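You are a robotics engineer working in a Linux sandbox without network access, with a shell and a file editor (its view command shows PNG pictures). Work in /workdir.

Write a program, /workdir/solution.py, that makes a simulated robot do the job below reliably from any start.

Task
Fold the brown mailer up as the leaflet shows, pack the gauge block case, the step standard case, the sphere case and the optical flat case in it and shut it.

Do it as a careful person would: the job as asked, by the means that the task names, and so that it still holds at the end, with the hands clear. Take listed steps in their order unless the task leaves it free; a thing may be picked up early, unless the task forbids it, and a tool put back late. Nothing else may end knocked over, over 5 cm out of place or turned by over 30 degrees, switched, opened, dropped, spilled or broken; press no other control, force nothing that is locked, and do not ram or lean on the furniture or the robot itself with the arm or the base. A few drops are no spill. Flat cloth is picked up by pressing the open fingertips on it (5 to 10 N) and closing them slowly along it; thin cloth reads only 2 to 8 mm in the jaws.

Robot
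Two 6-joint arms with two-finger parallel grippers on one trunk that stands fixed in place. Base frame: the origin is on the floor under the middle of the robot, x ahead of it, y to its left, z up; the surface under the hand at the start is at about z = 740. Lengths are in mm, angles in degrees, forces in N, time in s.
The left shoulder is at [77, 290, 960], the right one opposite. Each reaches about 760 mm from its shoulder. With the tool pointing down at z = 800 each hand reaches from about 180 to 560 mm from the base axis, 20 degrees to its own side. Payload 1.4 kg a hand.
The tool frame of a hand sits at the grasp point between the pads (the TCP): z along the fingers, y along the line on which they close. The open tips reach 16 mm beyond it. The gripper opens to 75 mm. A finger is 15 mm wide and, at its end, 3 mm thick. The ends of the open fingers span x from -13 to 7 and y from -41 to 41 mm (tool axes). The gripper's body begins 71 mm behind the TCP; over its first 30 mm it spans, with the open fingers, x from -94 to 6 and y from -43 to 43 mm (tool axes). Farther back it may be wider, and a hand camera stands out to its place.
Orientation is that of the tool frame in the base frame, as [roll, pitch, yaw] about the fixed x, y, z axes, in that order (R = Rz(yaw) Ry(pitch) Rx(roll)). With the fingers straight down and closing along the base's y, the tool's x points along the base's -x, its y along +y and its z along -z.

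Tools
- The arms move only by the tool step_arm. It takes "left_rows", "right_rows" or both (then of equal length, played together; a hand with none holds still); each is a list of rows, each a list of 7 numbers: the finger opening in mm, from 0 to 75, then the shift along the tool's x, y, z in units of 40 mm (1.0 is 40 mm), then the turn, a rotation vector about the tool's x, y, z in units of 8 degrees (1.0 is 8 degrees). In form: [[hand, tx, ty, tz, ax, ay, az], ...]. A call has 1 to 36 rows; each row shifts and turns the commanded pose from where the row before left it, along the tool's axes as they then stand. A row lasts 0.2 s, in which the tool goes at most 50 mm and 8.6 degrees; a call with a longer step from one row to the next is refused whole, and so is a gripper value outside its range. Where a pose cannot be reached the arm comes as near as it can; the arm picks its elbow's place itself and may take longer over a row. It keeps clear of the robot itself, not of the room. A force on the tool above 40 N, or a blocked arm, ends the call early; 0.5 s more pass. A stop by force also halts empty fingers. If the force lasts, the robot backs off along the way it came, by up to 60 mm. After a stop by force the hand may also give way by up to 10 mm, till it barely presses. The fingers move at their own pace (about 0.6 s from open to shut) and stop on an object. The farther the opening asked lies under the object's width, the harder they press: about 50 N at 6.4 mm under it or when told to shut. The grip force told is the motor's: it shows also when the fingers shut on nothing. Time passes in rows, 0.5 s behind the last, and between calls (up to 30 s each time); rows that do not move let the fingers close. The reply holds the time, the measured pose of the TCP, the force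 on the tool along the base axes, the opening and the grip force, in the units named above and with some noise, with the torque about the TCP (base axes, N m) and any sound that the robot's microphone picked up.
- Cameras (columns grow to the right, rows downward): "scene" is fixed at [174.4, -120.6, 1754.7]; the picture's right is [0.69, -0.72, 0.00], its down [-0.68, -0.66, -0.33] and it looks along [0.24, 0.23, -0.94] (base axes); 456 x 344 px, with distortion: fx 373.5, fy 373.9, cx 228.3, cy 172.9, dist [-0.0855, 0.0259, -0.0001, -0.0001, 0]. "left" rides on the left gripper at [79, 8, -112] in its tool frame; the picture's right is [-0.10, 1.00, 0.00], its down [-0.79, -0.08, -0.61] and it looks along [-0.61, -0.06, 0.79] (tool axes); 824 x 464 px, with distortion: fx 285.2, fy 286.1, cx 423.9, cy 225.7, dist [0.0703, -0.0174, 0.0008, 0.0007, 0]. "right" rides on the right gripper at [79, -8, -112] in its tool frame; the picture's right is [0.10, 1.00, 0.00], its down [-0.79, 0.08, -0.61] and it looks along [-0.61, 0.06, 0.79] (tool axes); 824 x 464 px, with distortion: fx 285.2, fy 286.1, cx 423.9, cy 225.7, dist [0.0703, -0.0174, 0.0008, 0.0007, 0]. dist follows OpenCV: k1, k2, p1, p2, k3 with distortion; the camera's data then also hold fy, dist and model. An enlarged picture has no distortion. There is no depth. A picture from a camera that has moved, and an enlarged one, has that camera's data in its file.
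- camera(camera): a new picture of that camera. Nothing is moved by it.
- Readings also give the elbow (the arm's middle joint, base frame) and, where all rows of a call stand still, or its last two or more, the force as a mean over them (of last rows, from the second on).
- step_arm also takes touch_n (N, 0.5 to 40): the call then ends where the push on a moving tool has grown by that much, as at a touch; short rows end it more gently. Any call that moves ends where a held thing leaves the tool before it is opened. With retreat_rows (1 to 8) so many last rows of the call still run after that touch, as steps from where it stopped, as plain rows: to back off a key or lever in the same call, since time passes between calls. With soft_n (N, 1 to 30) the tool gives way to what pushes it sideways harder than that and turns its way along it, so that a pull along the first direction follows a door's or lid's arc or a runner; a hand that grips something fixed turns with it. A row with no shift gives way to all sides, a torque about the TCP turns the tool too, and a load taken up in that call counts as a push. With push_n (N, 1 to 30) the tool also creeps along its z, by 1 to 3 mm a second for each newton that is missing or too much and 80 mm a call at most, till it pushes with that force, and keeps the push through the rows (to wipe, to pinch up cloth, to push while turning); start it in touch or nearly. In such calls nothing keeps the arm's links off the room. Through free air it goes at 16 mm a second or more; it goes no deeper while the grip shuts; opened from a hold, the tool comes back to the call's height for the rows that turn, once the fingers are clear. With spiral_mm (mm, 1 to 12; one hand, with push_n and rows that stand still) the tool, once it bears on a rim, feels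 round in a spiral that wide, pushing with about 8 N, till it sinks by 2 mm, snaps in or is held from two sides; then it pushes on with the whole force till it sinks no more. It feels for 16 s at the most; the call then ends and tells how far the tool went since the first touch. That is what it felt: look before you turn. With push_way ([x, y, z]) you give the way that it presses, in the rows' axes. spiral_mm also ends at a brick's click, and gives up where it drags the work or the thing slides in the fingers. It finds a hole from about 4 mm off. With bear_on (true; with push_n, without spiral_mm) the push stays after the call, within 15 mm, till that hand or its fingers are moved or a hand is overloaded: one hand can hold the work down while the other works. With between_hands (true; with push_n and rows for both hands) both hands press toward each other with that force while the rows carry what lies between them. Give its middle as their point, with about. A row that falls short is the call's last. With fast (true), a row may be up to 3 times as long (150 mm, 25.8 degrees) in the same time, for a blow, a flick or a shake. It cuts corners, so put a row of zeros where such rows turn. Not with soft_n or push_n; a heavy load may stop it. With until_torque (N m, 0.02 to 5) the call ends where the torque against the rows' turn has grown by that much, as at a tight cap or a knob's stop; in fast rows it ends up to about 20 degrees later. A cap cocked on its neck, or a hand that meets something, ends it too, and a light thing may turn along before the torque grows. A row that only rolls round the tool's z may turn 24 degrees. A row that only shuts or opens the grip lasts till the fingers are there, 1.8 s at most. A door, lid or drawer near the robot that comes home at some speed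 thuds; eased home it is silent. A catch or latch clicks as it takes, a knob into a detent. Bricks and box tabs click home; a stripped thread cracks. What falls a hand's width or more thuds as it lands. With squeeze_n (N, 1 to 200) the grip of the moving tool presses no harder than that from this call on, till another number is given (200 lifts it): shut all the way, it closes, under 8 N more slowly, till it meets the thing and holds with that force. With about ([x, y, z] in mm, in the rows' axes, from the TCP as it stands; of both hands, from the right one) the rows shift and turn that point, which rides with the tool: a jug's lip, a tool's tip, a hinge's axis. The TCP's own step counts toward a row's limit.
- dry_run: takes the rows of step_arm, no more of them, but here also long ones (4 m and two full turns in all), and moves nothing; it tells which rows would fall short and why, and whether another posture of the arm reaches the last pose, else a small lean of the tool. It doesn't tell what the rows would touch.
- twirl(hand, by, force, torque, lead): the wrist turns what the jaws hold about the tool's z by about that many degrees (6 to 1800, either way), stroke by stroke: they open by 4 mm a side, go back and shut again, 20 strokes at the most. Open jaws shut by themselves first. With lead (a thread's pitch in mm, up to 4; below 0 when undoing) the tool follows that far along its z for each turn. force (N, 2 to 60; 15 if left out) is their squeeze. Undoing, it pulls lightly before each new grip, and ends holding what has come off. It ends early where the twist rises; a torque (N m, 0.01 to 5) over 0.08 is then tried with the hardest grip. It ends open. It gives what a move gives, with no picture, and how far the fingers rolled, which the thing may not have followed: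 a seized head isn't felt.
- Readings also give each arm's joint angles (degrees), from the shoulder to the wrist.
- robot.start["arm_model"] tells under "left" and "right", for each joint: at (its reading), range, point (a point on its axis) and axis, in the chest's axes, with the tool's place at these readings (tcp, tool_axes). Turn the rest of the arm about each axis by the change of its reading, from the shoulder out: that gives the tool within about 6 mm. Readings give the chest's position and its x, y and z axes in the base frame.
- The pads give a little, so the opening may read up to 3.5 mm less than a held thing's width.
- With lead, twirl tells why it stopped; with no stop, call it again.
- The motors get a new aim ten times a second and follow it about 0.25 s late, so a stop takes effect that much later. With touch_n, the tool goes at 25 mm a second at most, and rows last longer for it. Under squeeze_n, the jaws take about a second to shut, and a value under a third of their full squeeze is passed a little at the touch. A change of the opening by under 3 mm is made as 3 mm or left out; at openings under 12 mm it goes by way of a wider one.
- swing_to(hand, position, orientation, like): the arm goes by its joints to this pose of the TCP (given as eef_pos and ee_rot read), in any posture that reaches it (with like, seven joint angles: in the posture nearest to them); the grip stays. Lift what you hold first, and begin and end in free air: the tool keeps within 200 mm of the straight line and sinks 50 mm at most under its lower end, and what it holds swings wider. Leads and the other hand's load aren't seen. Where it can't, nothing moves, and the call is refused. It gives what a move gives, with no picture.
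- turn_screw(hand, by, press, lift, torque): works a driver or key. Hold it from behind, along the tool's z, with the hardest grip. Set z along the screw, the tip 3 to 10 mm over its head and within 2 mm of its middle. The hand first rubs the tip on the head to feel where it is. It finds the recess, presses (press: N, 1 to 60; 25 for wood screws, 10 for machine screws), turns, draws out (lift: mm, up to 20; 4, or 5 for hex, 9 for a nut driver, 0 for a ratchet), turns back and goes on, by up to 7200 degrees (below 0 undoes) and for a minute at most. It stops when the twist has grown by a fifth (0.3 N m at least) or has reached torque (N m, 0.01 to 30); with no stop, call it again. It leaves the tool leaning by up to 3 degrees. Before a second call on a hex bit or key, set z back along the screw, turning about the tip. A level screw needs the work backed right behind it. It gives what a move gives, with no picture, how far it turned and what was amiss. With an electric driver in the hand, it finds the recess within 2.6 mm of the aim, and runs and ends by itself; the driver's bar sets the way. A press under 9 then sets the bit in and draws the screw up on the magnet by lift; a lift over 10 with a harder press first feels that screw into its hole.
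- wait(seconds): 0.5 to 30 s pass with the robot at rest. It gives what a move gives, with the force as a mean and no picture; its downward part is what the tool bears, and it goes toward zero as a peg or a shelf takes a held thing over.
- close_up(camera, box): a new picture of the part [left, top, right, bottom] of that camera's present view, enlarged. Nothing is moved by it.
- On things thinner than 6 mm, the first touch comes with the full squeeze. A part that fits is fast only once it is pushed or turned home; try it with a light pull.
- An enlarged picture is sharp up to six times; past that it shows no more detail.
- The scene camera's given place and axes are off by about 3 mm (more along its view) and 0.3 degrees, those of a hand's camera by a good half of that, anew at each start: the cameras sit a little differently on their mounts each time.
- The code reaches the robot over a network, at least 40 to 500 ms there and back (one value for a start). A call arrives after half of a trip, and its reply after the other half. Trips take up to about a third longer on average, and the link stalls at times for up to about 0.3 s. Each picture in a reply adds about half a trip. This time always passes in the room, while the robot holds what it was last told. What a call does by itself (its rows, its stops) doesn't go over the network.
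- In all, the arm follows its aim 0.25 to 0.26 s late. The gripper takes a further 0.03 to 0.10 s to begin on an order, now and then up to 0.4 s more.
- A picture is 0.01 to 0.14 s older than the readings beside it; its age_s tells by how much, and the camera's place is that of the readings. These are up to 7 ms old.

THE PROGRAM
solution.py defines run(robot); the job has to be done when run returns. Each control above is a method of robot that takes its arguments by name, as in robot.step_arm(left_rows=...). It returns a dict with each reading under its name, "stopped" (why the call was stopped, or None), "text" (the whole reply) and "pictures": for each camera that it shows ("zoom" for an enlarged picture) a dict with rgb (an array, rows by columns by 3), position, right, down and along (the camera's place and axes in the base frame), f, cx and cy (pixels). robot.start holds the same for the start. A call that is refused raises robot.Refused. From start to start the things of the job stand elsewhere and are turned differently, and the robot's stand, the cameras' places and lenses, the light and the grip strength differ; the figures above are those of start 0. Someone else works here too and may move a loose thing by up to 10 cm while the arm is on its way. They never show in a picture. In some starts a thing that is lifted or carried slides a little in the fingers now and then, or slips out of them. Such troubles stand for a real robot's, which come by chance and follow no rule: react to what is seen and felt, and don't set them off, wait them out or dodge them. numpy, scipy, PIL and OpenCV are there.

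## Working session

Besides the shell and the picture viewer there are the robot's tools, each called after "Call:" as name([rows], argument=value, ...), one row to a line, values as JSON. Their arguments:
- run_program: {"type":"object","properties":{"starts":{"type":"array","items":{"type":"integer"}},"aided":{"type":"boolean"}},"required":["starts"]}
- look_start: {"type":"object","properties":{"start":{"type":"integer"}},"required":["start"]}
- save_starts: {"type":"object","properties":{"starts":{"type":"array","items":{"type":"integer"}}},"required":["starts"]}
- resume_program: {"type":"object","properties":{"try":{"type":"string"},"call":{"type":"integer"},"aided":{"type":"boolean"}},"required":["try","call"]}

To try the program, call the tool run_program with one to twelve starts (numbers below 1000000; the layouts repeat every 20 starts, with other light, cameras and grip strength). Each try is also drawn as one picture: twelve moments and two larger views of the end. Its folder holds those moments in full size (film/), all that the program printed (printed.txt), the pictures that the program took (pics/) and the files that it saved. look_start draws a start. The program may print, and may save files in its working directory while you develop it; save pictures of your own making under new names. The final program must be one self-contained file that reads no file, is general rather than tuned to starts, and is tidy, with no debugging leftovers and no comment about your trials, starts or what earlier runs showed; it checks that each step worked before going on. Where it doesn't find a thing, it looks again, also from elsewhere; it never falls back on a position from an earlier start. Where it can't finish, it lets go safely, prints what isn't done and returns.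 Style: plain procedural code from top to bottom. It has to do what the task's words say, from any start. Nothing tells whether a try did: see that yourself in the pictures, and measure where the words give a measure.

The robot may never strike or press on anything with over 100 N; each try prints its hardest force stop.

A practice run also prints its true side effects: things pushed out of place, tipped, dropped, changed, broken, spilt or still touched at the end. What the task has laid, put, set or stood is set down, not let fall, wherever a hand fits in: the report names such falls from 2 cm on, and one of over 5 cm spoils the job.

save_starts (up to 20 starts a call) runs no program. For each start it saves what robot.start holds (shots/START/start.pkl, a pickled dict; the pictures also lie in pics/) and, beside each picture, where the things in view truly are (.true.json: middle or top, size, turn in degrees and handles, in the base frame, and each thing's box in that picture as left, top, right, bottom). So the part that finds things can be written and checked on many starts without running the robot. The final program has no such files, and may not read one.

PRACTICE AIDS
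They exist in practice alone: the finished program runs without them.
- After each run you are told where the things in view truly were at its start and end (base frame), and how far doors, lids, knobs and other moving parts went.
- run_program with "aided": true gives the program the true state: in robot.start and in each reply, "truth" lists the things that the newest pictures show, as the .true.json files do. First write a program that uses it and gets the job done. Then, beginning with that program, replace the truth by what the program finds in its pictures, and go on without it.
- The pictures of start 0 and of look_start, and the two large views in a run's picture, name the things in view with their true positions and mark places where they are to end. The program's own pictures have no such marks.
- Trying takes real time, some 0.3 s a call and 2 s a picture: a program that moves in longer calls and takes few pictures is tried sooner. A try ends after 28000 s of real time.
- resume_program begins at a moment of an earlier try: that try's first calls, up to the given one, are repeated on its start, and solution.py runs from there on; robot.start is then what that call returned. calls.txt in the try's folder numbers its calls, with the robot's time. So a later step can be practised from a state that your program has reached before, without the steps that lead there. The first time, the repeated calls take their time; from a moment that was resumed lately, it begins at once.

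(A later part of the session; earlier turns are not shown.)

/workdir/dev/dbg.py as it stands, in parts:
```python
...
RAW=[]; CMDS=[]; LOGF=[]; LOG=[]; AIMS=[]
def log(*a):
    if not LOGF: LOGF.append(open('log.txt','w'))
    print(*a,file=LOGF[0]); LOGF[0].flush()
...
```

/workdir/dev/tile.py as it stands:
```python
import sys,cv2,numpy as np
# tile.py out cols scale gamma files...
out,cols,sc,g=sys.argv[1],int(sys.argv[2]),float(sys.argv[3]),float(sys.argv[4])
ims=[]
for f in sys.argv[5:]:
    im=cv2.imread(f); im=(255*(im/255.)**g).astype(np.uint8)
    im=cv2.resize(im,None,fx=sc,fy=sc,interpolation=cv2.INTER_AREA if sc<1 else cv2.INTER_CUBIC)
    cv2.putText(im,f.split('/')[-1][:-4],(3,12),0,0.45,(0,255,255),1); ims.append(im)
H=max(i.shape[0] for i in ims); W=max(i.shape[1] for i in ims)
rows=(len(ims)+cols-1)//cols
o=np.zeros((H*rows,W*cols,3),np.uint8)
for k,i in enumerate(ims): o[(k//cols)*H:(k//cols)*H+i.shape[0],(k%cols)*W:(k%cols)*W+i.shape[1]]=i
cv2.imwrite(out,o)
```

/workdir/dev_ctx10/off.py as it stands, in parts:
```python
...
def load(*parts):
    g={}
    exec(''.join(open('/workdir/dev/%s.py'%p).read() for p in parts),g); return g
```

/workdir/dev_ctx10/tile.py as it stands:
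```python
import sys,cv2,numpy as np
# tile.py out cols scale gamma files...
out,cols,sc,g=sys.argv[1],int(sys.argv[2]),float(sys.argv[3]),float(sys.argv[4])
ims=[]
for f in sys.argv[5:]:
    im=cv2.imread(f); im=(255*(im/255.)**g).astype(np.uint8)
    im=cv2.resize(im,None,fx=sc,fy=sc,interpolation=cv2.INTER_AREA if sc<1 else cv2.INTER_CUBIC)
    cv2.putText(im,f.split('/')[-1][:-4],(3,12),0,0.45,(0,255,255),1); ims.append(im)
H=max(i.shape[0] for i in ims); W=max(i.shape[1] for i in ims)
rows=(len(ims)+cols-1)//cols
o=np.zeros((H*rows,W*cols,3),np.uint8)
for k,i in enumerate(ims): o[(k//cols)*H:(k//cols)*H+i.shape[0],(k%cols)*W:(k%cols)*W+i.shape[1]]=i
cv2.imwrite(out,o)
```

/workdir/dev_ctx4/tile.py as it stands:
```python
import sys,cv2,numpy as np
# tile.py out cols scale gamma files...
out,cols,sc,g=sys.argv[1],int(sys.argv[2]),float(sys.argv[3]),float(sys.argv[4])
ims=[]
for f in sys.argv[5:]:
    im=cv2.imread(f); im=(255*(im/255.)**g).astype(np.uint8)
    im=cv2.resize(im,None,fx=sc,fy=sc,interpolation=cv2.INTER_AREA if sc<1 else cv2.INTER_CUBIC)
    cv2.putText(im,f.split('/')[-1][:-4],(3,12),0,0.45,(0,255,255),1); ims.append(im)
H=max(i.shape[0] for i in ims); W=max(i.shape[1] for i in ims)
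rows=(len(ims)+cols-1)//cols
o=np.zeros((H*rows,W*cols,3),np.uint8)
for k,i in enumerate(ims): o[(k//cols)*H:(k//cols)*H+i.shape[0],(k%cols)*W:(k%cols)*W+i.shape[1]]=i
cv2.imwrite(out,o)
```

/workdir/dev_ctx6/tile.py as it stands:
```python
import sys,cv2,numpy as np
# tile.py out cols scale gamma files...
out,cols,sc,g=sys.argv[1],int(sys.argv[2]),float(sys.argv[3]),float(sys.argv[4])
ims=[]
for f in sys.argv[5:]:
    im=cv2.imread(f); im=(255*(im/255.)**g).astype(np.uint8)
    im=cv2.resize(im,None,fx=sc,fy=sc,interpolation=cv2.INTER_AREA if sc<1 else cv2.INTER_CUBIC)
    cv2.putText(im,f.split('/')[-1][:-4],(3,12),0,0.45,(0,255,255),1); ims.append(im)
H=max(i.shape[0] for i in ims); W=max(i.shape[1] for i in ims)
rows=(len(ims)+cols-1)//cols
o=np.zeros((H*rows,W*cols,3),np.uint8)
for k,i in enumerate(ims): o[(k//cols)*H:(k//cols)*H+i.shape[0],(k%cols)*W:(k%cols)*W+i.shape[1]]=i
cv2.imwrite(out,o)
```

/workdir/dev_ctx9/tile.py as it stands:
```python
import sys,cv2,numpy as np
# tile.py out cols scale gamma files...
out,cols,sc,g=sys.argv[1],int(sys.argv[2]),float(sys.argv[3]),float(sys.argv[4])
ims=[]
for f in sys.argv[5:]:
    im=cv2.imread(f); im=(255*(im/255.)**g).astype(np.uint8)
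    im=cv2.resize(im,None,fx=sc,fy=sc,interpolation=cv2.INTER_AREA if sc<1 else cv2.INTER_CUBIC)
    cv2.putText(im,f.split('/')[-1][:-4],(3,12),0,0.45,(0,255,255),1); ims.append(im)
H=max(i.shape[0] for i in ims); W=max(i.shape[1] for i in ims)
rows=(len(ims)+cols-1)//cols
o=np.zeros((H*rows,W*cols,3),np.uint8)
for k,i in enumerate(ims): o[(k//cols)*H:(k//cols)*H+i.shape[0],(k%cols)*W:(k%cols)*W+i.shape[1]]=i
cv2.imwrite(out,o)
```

```bash
cd /workdir && python3 dev/tile.py pics/t.png 3 0.55 1.0 $(ls runs/078_start19/pics/*_left.png | sed -n 3,14p)
```

```text
(no output)
```

View /workdir/pics/t.png

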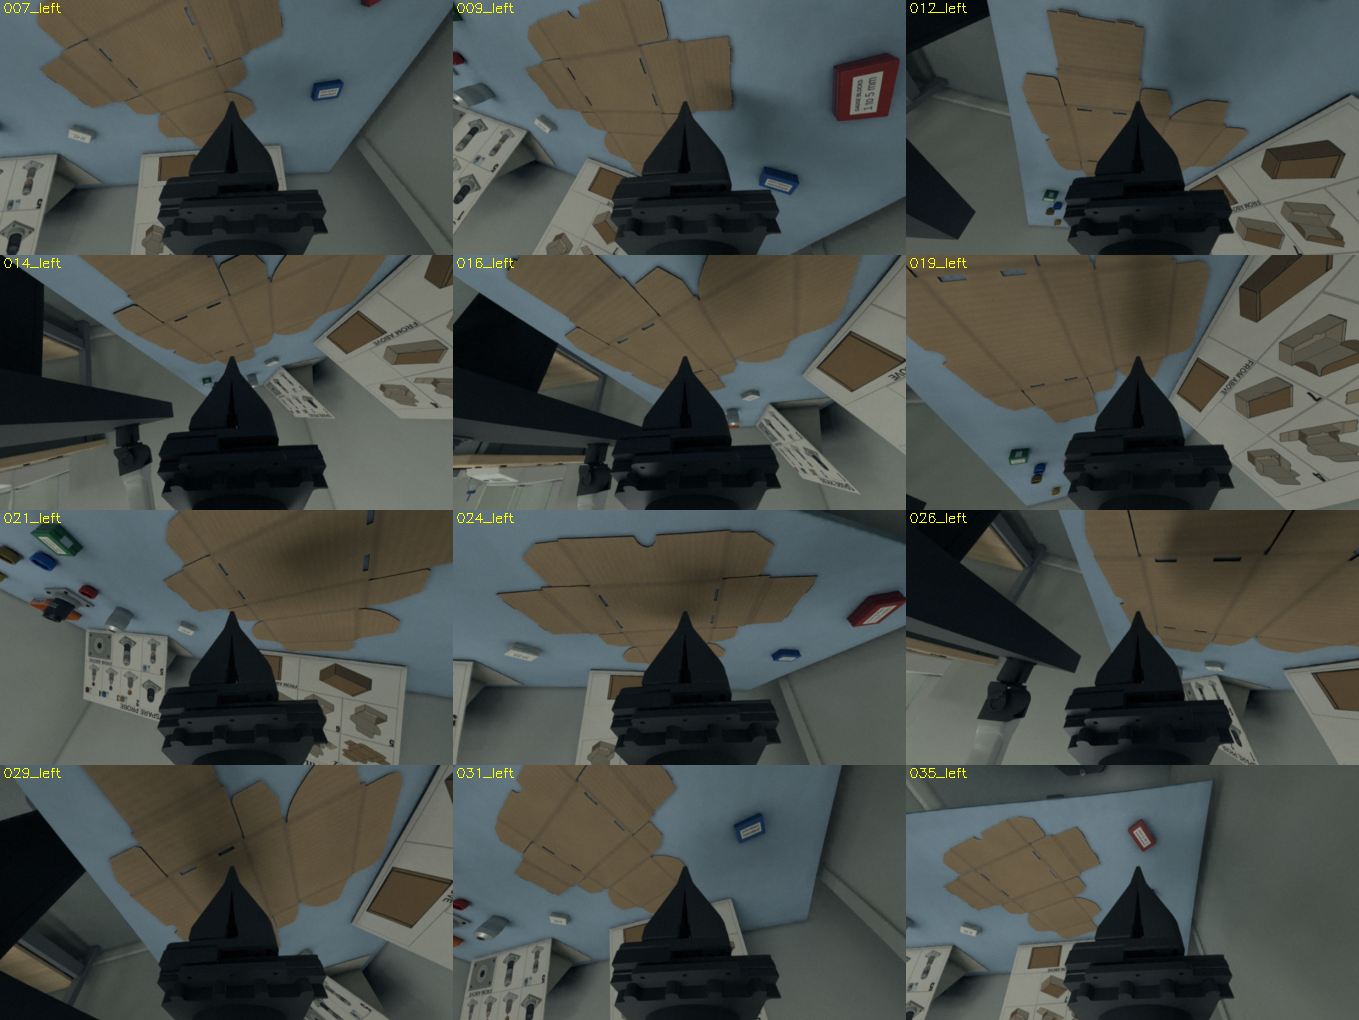

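```bash
cd /workdir && python3 - <<'E'
import glob,re,pickle
for f in sorted(glob.glob('runs/07[568]_start*/log.txt')):
    try: RAW={c:r for c,r,s in pickle.load(open(f.replace('log.txt','raw.pkl'),'rb'))[0]}
    except Exception: continue
    out={'l':[],'r':[]}
    for l in open(f):
        g=re.match(r'#(\d+) lock_side ([lr])',l)
        if g: r=RAW[int(g[1])]; h={'l':'left','r':'right'}[g[2]]; out[g[2]].append('%.0f'%r[h+'_gripper_force'])
    print(f[5:16],' '.join(out['r'][:12]),'|',' '.join(out['l'][:12]))
E
grep -h CALIB runs/07[568]_*/log.txt | sed 's/ e .*//' | awk '{print}' | tr -s ' ' | head -90
```

```text
075_start0/ 50 50 51 12 14 13 50 50 50 13 13 13 | 50 38 50 50 50
075_start1/ 54 52 53 14 12 11 54 54 54 15 14 14 | 54 54 54 14 11 11
075_start14 46 47 46 13 10 10 | 52 52 52 13 11 10
075_start18 54 54 54 14 11 12 54 54 54 14 15 14 | 54 54 54 14 11 12
075_start2/ 57 57 56 15 12 13 58 58 58 15 11 10 | 58 58 58 12 11 10
075_start3/ 55 54 54 14 11 12 55 55 55 14 15 15 | 55 55 56 14 11 12
075_start5/ 39 35 38 34 34 39 | 
075_start9/ 54 54 54 14 12 11 54 54 54 14 14 14 | 54 54 55 14 13 11
076_start0/ 50 50 50 12 13 13 50 50 50 12 13 13 | 50 50 50 12 9 10
076_start2/ 58 58 58 12 13 13 | 58 58 58 12 10 9
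076_start4/ 44 44 44 14 12 11 55 55 55 14 14 14 | 56 55 55 14 12 12
076_start5/ 50 50 50 13 13 13 50 51 50 12 14 13 | 50 49 50 12 10 10
076_start6/ 54 54 53 14 11 11 54 54 54 15 14 14 | 54 54 54 14 12 12
076_start9/ 54 54 55 14 11 11 53 54 54 14 15 14 | 54 54 54 14 10 11
078_start10 42 42 42 12 13 13 51 51 51 12 14 14 | 52 51 51 13 10 10
078_start11 42 42 42 13 13 13 50 50 50 13 14 13 | 41 41 40 13 10 10
078_start12  | 
078_start13 57 57 57 15 10 10 | 57 56 57 12 10 10
078_start15 55 55 55 14 12 12 | 55 56 56 14 12 12
078_start16 60 60 60 13 12 11 | 58 57 58 13 11 10
078_start17 59 58 59 12 13 12 59 59 59 16 11 11 | 59 59 59 12 11 10
078_start19  | 
078_start7/ 57 57 57 12 12 12 | 38 39 39 38 38 38 38 38 38 39 38 38
078_start8/ 52 51 52 14 12 11 | 54 54 54 14 11 11
CALIB [0.2 0.7 0.7 0.2 1.3 0.7 0.7 0.8 0.9 0.3 0.9]
CALIB [0.5 0.5 0.9 0.2 1.3 0.4 0.7 0.5 0.8 0.8 1.3]
CALIB [0.6 0.2 0.8 0.4 1. 0.3 0.7 0.8 0.4 1. ]
CALIB [0.7 1.2 0.8 0.7 1.1 0.5 0.5 1.3 0.9 0.6 1.1]
CALIB [0.4 0.7 0.6 0.6 1. 0.6 0.8 0.6 0.8 0.5 0.7]
CALIB [0.5 0.6 1. 0.8 1.1 0.6 0.7 0.6 0.5 1.1]
CALIB [0.5 0.7 0.9 0.4 0.8 0.3 0.6 1.1 0.3 0.7]
CALIB [0.9 0.5 0.9 0.5 0.6 0.6 0.7 1. 0.5 0.3 0.9]
CALIB [0.6 0.8 0.3 1.1 1.4 1.3 1.2 0.4 0.6 0.4 0.9]
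CALIB [0.4 0.6 1. 0.2 0.2 0.3 0.3 0.5]
CALIB [0.4 0.5 0.7 0.7 1. 1. 1.4 1. 0.6 1.6]
CALIB [0.5 1.1 1.1 1.1 1.2 0.9 0.9 0.8 0.6 0.5 1. ]
CALIB [0.1 0.5 0.7 0.8 0.5 0.9 1.1 1.7 0.4 1. 0.8 1.5]
CALIB [0.3 0.4 1. 1.1 2.2 0.9 0.7 0.6 0.8 0.7 1.2]
CALIB [0.5 0.7 0.7 0.8 1.1 0.4 0.5 0.3 0.5 0.6]
CALIB [0.3 0.6 0.9 0.4 1. 0.4 0.6 1.1 1. 0.3 0.9]
CALIB [0.6 0.3 0.8 0.8 1.3 0.6 0.7 0.7 0.9 1.2 0.4 1.2]
CALIB [0.3 0.8 0.4 0.5 0.5 0.4 0.2]
CALIB [0.6 0.6 0.6 0.6 1.3 0.5 1.2 0.8 0.4 1.1]
CALIB [1. 1. 1.2 1.1 1.3 1. 1. 1.2 2.8 0.4 1.5]
CALIB [0.4 0.9 0.8 0.1 1.4 0.6 0.5 0.3 0.5 1.2 0.3 1. ]
CALIB [ 1.2 1.5 1.1 21.7 1.5 0.2 0.9 2.1 2.5]
CALIB [0.4 0.8 0.6 0.3 1.7 0.9 0.7 0.3 0.5 1.2 0.5 1. ]
CALIB [ 1.9 1.2 1.8 1.2 24. 0.8 0.6 0.6 2. ]
CALIB [1. 1.1 0.9 0.6 1.4 0.8 0.7 1.2 0.4 1.1]
CALIB [0.4 1.4 1.3 0.6 1.4 0.6 0.7 0.5 0.7 0.3 1.6]
CALIB [0.3 0.4 0.8 0.4 1.3 0.5 0.6 1.2 0.6 1.1 0.3 0.7]
CALIB [0.8 0.9 0.8 0.4 0.6 0.8 0.7 0.7 0.6 0.3 1.4]
CALIB [0.9 0.3 0.6 0.2 1.1 0.2 0.7 1. 0.4 1. ]
CALIB [0.6 0.8 1.1 1.1 0.5 0.4 0.3 0.5 1.1 1.1 1.7]
CALIB [0.2 0.2 0.7 0.3 1.1 0.8 0.7 0.6 0.9 1. 0.5 1.1]
CALIB [0.2 0.7 0.4 0.2 0.8 0.2]
CALIB [0.3 0.6 0.8 0.6 1.2 0.8 1.3 1.2 0.1 1.4]
CALIB [0.7 1.3 1. 1.1 1.2 0.7 0.7 1. 0.6 0.7 1.7]
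CALIB [0.3 0.3 0.8 0.2 1.2 0.6 0.6 0.7 1.1 0.4 1. ]
CALIB [0.3 0.6 0.8 0.4 1.4 0.4 0.6 0.4 0.6 1. 1.2]
CALIB [0.7 0.3 0.8 0.5 0.7 0.5 0.9 0.8 0.3 1.1]
CALIB [0.4 1. 0.6 1.2 1.1 0.5 0.6 1.1 0.9 0.7 1.7]
CALIB [0.8 0.5 1. 0.7 1.1 0.6 0.9 0.5 0.9 1.1 0.6 1.1]
CALIB [0.2 0.8 0.5 0.7 0.5 0.5 0.4]
CALIB [0.9 0.3 1.2 0.7 1.2 0.6 1.1 1. 0.4 1. ]
CALIB [0.6 2.3 1.2 1. 1.2 1.2 0.8 1.7 2. 0.4 1.7]
CALIB [0.3 0.1 0.5 0.3 1.2 0.3 0.7 0.7 1. 0.3 0.7]
CALIB [0.3 0.7 0.8 0.6 1.4 0.4 0.4 0.4 0.7 0.5 1.3]
CALIB [0.9 0.1 0.8 0.3 0.7 0.4 0.9 1. 0.3 1. ]
CALIB [0.4 1.1 0.8 1.2 1. 0.8 0.5 1.3 1.5 0.6 1.5]
CALIB [0.4 0.5 0.6 0.4 1.4 0.5 0.6 1.2 0.5 1.2 0.2 0.4]
CALIB [1.7 0.8 0.8 0.3 1. 0.6 0.9 0.6 1.2 0.3 1.7]
CALIB [0.7 0.3 0.9 0.4 0.9 0.5 0.6 1.3 0.3 1.1]
CALIB [0.4 0.8 0.8 0.7 0.8 0.3 0.3 0.8 0.8 0.7 1.6]
CALIB [0.2 0.5 0.8 0.3 1.2 0.4 0.6 0.8 0.7 0.5 0.6]
CALIB [0.5 0.7 0.8 0.7 1.2 0.4 0.6 0.6 0.5 1.3]
CALIB [0.3 0.3 0.8 0.2 0.8 0.4 0.5 0.7 0.2 0.7]
CALIB [0.6 0.3 0.6 0.6 1.3 0.6 0.8 0.8 0.5 0.6 1.3]
CALIB [0.2 0.1 0.7 0.3 0.8 0.9 0.6 0.6 0.7 1.2 0.2 1. ]
CALIB [0.1 0.8 0.4 0.3 0.7 0.1]
CALIB [0.5 0.9 0.6 0.5 1.1 0.9 1.3 1.3 0.5 1.3]
CALIB [0.5 1. 0.8 1.1 1. 0.3 0.6 0.4 0.8 0.4 1.6]
CALIB [0.3 0.3 0.8 0.3 1.3 0.5 0.6 0.6 1.1 0.3 1. ]
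CALIB [0.4 0.5 0.8 0.4 1.8 0.6 0.5 0.8 0.2 1.5]
CALIB [0.4 0.1 0.6 0.4 1.3 0.4 0.8 0.8 0.5 1.1]
CALIB [0.3 0.9 0.6 0.2 1.3 0.6 0.6 1.3 1.7 0.5 1.6]
CALIB [0.6 0.7 1.1 0.7 0.9 0.3 0.7 0.9]
CALIB [0.3 0.6 0.4 1.3 0.7 0.7 0.6 0.4 1.4]
CALIB [0.7 0.4 0.8 0.6 0.6 1. 0.9 0.8 0.7 0.9]
CALIB [0.7 0.6 0.7 0.6 1.2 0.5 0.6 1.1 0.6 0.6 0.8]
CALIB [0.6 0.3 0.9 0.7 0.9 0.4 0.5 0.3 0.4 0.5]
CALIB [0.4 0.4 1.8 1.2 0.9 0.5 1.2 1. 0.5 0.7]
CALIB [0.5 0.5 0.9 0.3 0.8 0.9 0.9 0.9 0.3 0.7]
CALIB [0.5 0.7 0.8 0.7 1.1 0.4 0.6 0.9 0.8 0.3 1.1]
CALIB [0.4 0.6 0.5 0.2 1.5 1. 1.2 0.7 0.6 1.2 0.4 0.9]
CALIB [0.6 1.2 0.6 0.7 0.7 1.1 0.4]
CALIB [0.4 0.1 1. 0.3 0.8 0.5 0.7 0.9 0.3 1.1]
CALIB [1.3 1.2 1. 1.1 1.5 0.6 1.3 0.6 0.6 0.5 1.6]
CALIB [0.9 0.3 0.7 0.7 1.4 0.8 0.8 1.1 1. 2.4 0.7 1.1]
CALIB [0.3 0.5 1.1 0.5 1.4 0.8 0.5 1.1 0.4 1.4]
CALIB [0.5 0.6 0.7 1. 1. 0.9 1. 0.9 0.6 1.4]
CALIB [0.9 0.7 0.8 0.6 1.1 0.3 0.9 1.1 0.3 0.4 1.4]
CALIB [0.2 0.7 0.3 0.7 1.5 0.5 0.6 0. 0.6 0.6 0.8 0.7]
CALIB [0.6 0.4 0.9 0.5 1.6 0.5 0.6 0.9 0.6 1.6]
CALIB [1.3 0.3 0.8 0.5 0.9 0.5 0.9 1.3 0.4 0.8]
CALIB [0.8 0.7 0.6 0.5 0.5 0.5 0.4 1.1 0.4 0.6 1.5]
CALIB [0.5 0.5 0.7 0.2 1. 0.6 0.7 0.6 0.8 0.9 0.4]
CALIB [0.1 0.8 1. 0.5 1.3 0.6 0.6 0.6 0.3 1.2]
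CALIB [0.3 0.3 0.7 0.3 1.3 0.5 0.5 0.8 0.3 0.8]
CALIB [0.6 0.4 0.8 0.6 0.9 0.4 0.4 0.7 0.6 0.4 1.2]
CALIB [1. 1.5 0.8 1.1 3. 9.1 1.3 1.1 0.9 0.8 1. ]
CALIB [0.8 1.2 0.6 1.1 3. 6.7 1. 0.7 1. 0.8 1.4]
CALIB [ 0.8 1.4 1. 1.2 3.6 11. 1.1 1.1 0.7 0.7 1.2]
CALIB [ 1. 1.3 0.8 1.3 3.5 12.5 0.8 1.1 0.8 1.3 1.1]
```

```bash
cd /workdir; wc -l dev/p[0-9].py dev/dbg.py; cat dev/r.sh dev/mk.sh; cat dev/p1.py
```

```text
  300 dev/p1.py
  417 dev/p2.py
   83 dev/p3.py
  503 dev/p4.py
  313 dev/p5.py
  204 dev/p6.py
   51 dev/p7.py
  112 dev/dbg.py
 1983 total
#!/bin/bash
# r.sh - exp | r.sh RUN:CALL[,RUN:CALL...] first last | r.sh RUN:CALL[,...] exp  -> builds solution.py from the parts + dbg + experiment
cd /workdir
P=$(ls dev/p[0-9].py)
if [ "$1" = "-" ]; then dev/mk.sh $P dev/dbg.py dev/$2.py; else
if [ -f dev/$2.py ]; then X=dev/$2.py; else printf "def run(robot):\n    restore(robot); steps($2,$3)\n" > /tmp/x.py; X=/tmp/x.py; fi
dev/mk.sh -c $1 $P dev/dbg.py $X; fi
python3 dev/lint.py
#!/bin/bash
# mk.sh [-c RUN:CALL,RUN:CALL] files...
cd /workdir
CK=""
if [ "$1" = "-c" ]; then CK=$2; shift 2; fi
cat "$@" > solution.py
if [ -n "$CK" ]; then python3 -c "
import base64,zlib,sys
S={}
for item in '$CK'.split(','):
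    run,call=item.split(':')
    t=[float(l.split()[1]) for l in open('runs/%s/calls.txt'%run) if l.split()[0]==call][0]
    S[t]=base64.b64encode(zlib.compress(open('runs/%s/ck_%s.pkl'%(run,call),'rb').read()))
print('STATES=%r'%S)" >> solution.py; fi
python3 -m py_compile solution.py
"""Folds the brown mailer, packs the four cases in it and shuts it.

Frames: the world is the base frame with the table top at z = TABLE. The mailer's frame lies on the table under the
middle of its floor: u runs toward the lid, v to the left and w up. Lengths are in mm and angles in degrees.
"""
from contextlib import suppress
from types import SimpleNamespace

import cv2
import numpy as np
from scipy.optimize import least_squares
from scipy.spatial.transform import Rotation

TABLE = 740.0
HANDS = ('left', 'right')
SIGN = {'left': 1, 'right': -1}
OTHER = {'left': 'right', 'right': 'left'}
UP = np.array([0.0, 0.0, 1.0])

job = SimpleNamespace()


class Unfinished(Exception):
    """A step did not work, and the job cannot go on."""


class Upset(Exception):
    """A hand was stopped in its work, which has to be begun anew."""


# ---------------------------------------------------------------- poses

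def unit(v):
    v = np.asarray(v, float)
    return v / np.linalg.norm(v)


def pose(p, R=np.eye(3)):
    T = np.eye(4)
    T[:3, :3], T[:3, 3] = R, p
    return T


def invert(T):
    return pose(-T[:3, :3].T @ T[:3, 3], T[:3, :3].T)


def turn(axis, degrees):
    x, y, z = axis
    c, s = np.cos(np.radians(degrees)), np.sin(np.radians(degrees))
    k = 1 - c
    return np.array([[c + x * x * k, x * y * k - z * s, x * z * k + y * s],
                     [y * x * k + z * s, c + y * y * k, y * z * k - x * s],
                     [z * x * k - y * s, z * y * k + x * s, c + z * z * k]])


def turn_of(vector):
    """The rotation of a rotation vector in degrees."""
    return cv2.Rodrigues(np.radians(np.asarray(vector, float)))[0]


def vector_of(R):
    return np.degrees(Rotation.from_matrix(R).as_rotvec())


def carry(T, X):
    return np.asarray(X, float) @ T[:3, :3].T + T[:3, 3]


def nudge(T, d):
    """T shifted and turned a little along its own axes."""
    return T @ pose(d[:3], turn_of(d[3:]))


def blend(A, B, s):
    return pose(A[:3, 3] * (1 - s) + B[:3, 3] * s, A[:3, :3] @ turn_of(vector_of(A[:3, :3].T @ B[:3, :3]) * s))


def apart(A, B):
    return np.linalg.norm(A[:3, 3] - B[:3, 3]), np.linalg.norm(vector_of(A[:3, :3].T @ B[:3, :3]))


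def on_table(x, y, yaw):
    return pose([x, y, TABLE], turn(UP, yaw))


def attitude(yaw=0.0, pitch=0.0, roll=0.0):
    """Fingers down; pitch points them away from the camera's side, roll toward the tool's +y."""
    return turn(UP, yaw) @ turn((1, 0, 0), roll) @ turn((0, 1, 0), -pitch) @ np.diag([-1.0, 1.0, -1.0])


def tool_at(place, R, point=(0, 0, 16)):
    """The tool pose that puts a point of the tool at a place."""
    return pose(np.asarray(place, float) - R @ np.asarray(point, float), R)


# ---------------------------------------------------------------- arms

JOINTS = [0, 1, 3, 4, 5, 6]
STIFFNESS = np.radians([80.0, 80.0, 80.0, 10.0, 10.0, 10.0])     # N m a degree
STRETCHED = np.array([-180, -180, 24, -180, -180, -180])         # the elbow is never straightened further
FRICTION_LAG = np.array([0.1, 0.32, 0.19, 0.15, 0.25, 0.2])      # degrees
# The ways in which an arm differs from its readings: joint zeros, tool mount, base mount and sag under its weight.
USUAL_ERRORS = np.r_[np.zeros(16), 1.3, 0.0, 0.067, 0.0, 0.5, 0.72]
ERROR_SPREAD = np.r_[1, 1, 1, 2, 2, 2, 2, 2, 2, 0.4, 0.4, 1, 8, 8, 3, 0.5, 0.7, 1.2, 0.015, 0.02, 0.12, 0.15]


def make_arm(start, hand):
    model, chest = start['arm_model'][hand], np.array(start['chest position'])
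    U, _, V = np.linalg.svd(np.array(model['tool_axes']).T)
    arm = SimpleNamespace(
        at=np.array(model['at'])[JOINTS], limits=np.array(model['range'])[JOINTS],
        points=np.array(model['point'])[JOINTS] + chest, axes=np.array([unit(model['axis'][j]) for j in JOINTS]),
        tool=pose(np.array(model['tcp']) + chest, U @ V), errors=USUAL_ERRORS.copy(), bias=np.zeros(6),
        lag=np.zeros(6), seat=np.eye(4), grip=0, command=read_pose(start, hand),
        load=np.zeros(6), flex=np.zeros(6), views=[], adrift=False)
    arm.q = solve(arm, arm.command, arm.at)[0]
    arm.aim = true_pose(arm, arm.q)
    return arm


def read_pose(reply, hand):
    return pose(reply[hand + '_eef_pos'], Rotation.from_euler('xyz', reply[hand + '_ee_rot'], degrees=True).as_matrix())


def chain(arm, q):
    """The tool's pose as the motors tell it, with every joint's axis and a point on it."""
    R, p, axes, points = np.eye(3), np.zeros(3), [], []
    for axis, point, angle in zip(arm.axes, arm.points, q - arm.at):
        axes.append(R @ axis)
        points.append(R @ point + p)
        Q = turn(axis, angle)
        R, p = R @ Q, p + R @ (point - Q @ point)
    return pose(p, R) @ arm.tool, np.array(axes), np.array(points)


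def jacobian(axes, points, place):
    return np.vstack([np.cross(axes, place - points).T, axes.T])


def weight_torques(arm, q):
    T, axes, points = chain(arm, q)
    centres = np.array([points[0], points[1:3].mean(0), points[2:4].mean(0), points[4], points[5],
                        carry(T, [-44, 0, -85])])
    masses = np.array([0, 1.2, 1.0, 0.45, 0.35, 0.7])
    beyond = np.cumsum(masses[::-1])[::-1, None]
    levers = np.cumsum((centres * masses[:, None])[::-1], 0)[::-1] - points * beyond
    return (levers[:, 0] * axes[:, 1] - levers[:, 1] * axes[:, 0]) * 0.00981


def true_pose(arm, q, errors=None, torques=None):
    """Where the tool truly is at these joint readings."""
    e = arm.errors if errors is None else errors
    torques = weight_torques(arm, q) if torques is None else torques
    T = nudge(chain(arm, q + e[:6] + np.r_[0, e[18:22], 0] * torques)[0], e[6:12])
    middle = pose([400, 0, TABLE])
    return invert(nudge(middle, e[12:18]) @ invert(middle)) @ T


def solve(arm, T, q):
    """Joint readings for a pose as the motors tell it, and how far they fall short."""
    scale, low, high = np.array([1, 1, 1, 150, 150, 150.0]), np.maximum(arm.limits[:, 0], STRETCHED), arm.limits[:, 1]
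    for _ in range(40):
        F, axes, points = chain(arm, q)
        miss = np.r_[T[:3, 3] - F[:3, 3], np.radians(vector_of(T[:3, :3] @ F[:3, :3].T))] * scale
        if np.abs(miss).max() < 0.03:
            break
        J = jacobian(axes, points, F[:3, 3]) * scale[:, None]
        for _ in range(3):
            step = np.degrees(np.linalg.solve(J.T @ J + (25 + miss @ miss) * np.eye(6), J.T @ miss))
            J[:, (q <= low) & (step < 0) | (q >= high) & (step > 0)] = 0
        q = np.clip(q + step, low, high)
    return q, np.linalg.norm(miss)


def solve_true(arm, T, q):
    """Joint readings at which the tool truly lies at T, and how far they fall short."""
    for _ in range(3):
        before = q
        q, short = solve(arm, T @ invert(true_pose(arm, q)) @ chain(arm, q)[0], q)
        if np.abs(q - before).max() < 3:
            break
    return q, short


def room_in_joints(hand, T):
    """How many degrees the joints have left at a pose; below zero where it is out of reach."""
    arm = job.arms[hand]
    q, short = solve_true(arm, T, np.array([25.0, 45, 80, 45, 90, 0]))
    return -short if short > 0.5 else min((q - arm.limits[:, 0]).min(), (arm.limits[:, 1] - q).min(), q[2] - 12)


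def ease(hand, T):
    """How well a pose suits the arm: the room in its joints, or less where the hand comes near the trunk."""
    return min(room_in_joints(hand, T), *(carry(T, [(98, 0, -121), (-44, 0, -230)])[:, 0] - (155, 190)) / 3)


def joints_now(hand):
    return solve(job.arms[hand], read_pose(job.reply, hand), np.array(job.reply[hand + '_joint angles'])[JOINTS])[0]


def where(hand):
    arm = job.arms[hand]
    return true_pose(arm, joints_now(hand) - arm.flex)


def command_for(arm, T, load):
    """Moves the arm's plan on to T. Gives the pose to command so that it gets there, pressing with the load."""
    q = solve_true(arm, T, arm.q)[0]
    arm.lag = np.clip(arm.lag + (q - arm.q) / 0.5, -1, 1)
    arm.q, arm.aim = q, T
    _, axes, points = chain(arm, q)
    push = jacobian(axes, points, carry(T, load[3:]))[:3].T @ load[:3] / 1000
    arm.flex = push * np.r_[0, arm.errors[18:22], 0]
    return chain(arm, np.clip(q + arm.bias + arm.lag * FRICTION_LAG + push / STIFFNESS + arm.flex, *arm.limits.T))[0]


def row_between(A, B, grip):
    D = invert(A) @ B
    return [float(x) for x in np.r_[grip, D[:3, 3] / 40, vector_of(D[:3, :3]) / 8]]


def move(ways, step=30.0, **options):
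    """Takes each hand through its list of stops, together. A stop is a pose, or a pose with a force and the point of
    the tool that is to exert it. Tells whether the hands got through without being stopped."""
    ways = {hand: way if isinstance(way, list) else [way] for hand, way in ways.items()}
    commands = {hand: [job.arms[hand].command] for hand in ways}
    for i in range(max(map(len, ways.values()))):
        legs = {}
        for hand, way in ways.items():
            arm, stop = job.arms[hand], way[min(i, len(way) - 1)]
            T, load = (stop[0], np.r_[stop[1], stop[2]]) if isinstance(stop, tuple) else (stop, np.r_[0, 0, 0, arm.load[3:]])
            legs[hand] = arm.aim, T, np.r_[arm.load[:3], arm.load[3:] if arm.load[:3].any() else load[3:]], load
            arm.load = load
        count = 1
        for A, B, before, after in legs.values():
            far, turned = apart(A, B)
            count = max(count, int(np.ceil(max(far / step, turned / min(6.5, step / 2), np.linalg.norm(after[:3] - before[:3]) / min(5, step / 3)))))
        for hand, (A, B, before, after) in legs.items():
            for s in np.arange(1, count + 1) / count:
                commands[hand].append(command_for(job.arms[hand], blend(A, B, s), before + (after - before) * s))
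    return play(commands, **options)


def play(commands, **options):
    """Sends the commanded poses as rows, cut to the length that a row may have."""
    hands = list(commands)
    poses = [[commands[hand][0] for hand in hands]]
    for i in range(1, len(commands[hands[0]])):
        pairs = [commands[hand][i - 1:i + 1] for hand in hands]
        count = int(max(max(apart(A, B)[0] / 48, apart(A, B)[1] / 8.3) for A, B in pairs)) + 1
        poses += [[blend(A, B, s) for A, B in pairs] for s in np.arange(1, count + 1) / count]
    for first in range(0, len(poses) - 1, 36):
        part = poses[first:first + 37]
        rows = {hand + '_rows': [row_between(a[k], b[k], job.arms[hand].grip) for a, b in zip(part, part[1:])]
                for k, hand in enumerate(hands)}
        job.reply = job.robot.step_arm(**rows, **options)
        job.heard += job.reply.get('heard', '')
        for k, hand in enumerate(hands):
            job.arms[hand].command = part[-1][k]
            job.arms[hand].adrift |= any(key.startswith(hand) and 'out of reach' in key for key in job.reply)
        if job.reply['stopped']:
            for hand, arm in job.arms.items():
                arm.load, arm.flex, arm.adrift = np.zeros(6), np.zeros(6), True
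                arm.command, arm.q, arm.aim = read_pose(job.reply, hand), joints_now(hand), where(hand)
            return False
    return True


def settle(*hands, within=1.0):
    """Works off what hands in free air lag behind their aims."""
    for _ in range(3):
        off = [hand for hand in hands if within < apart(where(hand), job.arms[hand].aim)[0] < 30]
        if not off:
            break
        for hand in off:
            arm = job.arms[hand]
            miss = arm.q + arm.flex - joints_now(hand)
            arm.bias = np.clip(arm.bias + 0.8 * miss, -1.2, 1.2)
            arm.lag = np.where(np.abs(miss) > 0.08, np.sign(miss), arm.lag)
        move({hand: job.arms[hand].aim for hand in off})


def set_grip(hand, opening, **options):
    arm = job.arms[hand]
    arm.grip = opening
    return play({hand: [arm.command, arm.command]}, **options)


def resync(hand):
    """After a stop the commanded pose is known only roughly: commands it anew, in free air."""
    arm = job.arms[hand]
    if arm.adrift:
        try:
            angles = Rotation.from_matrix(arm.command[:3, :3]).as_euler('xyz', degrees=True)
            job.reply = job.robot.swing_to(hand=hand, position=arm.command[:3, 3].tolist(), orientation=angles.tolist(),
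                                           like=job.reply[hand + '_joint angles'])
            arm.adrift, arm.bias = False, np.zeros(6)
        except job.robot.Refused:
            pass
```

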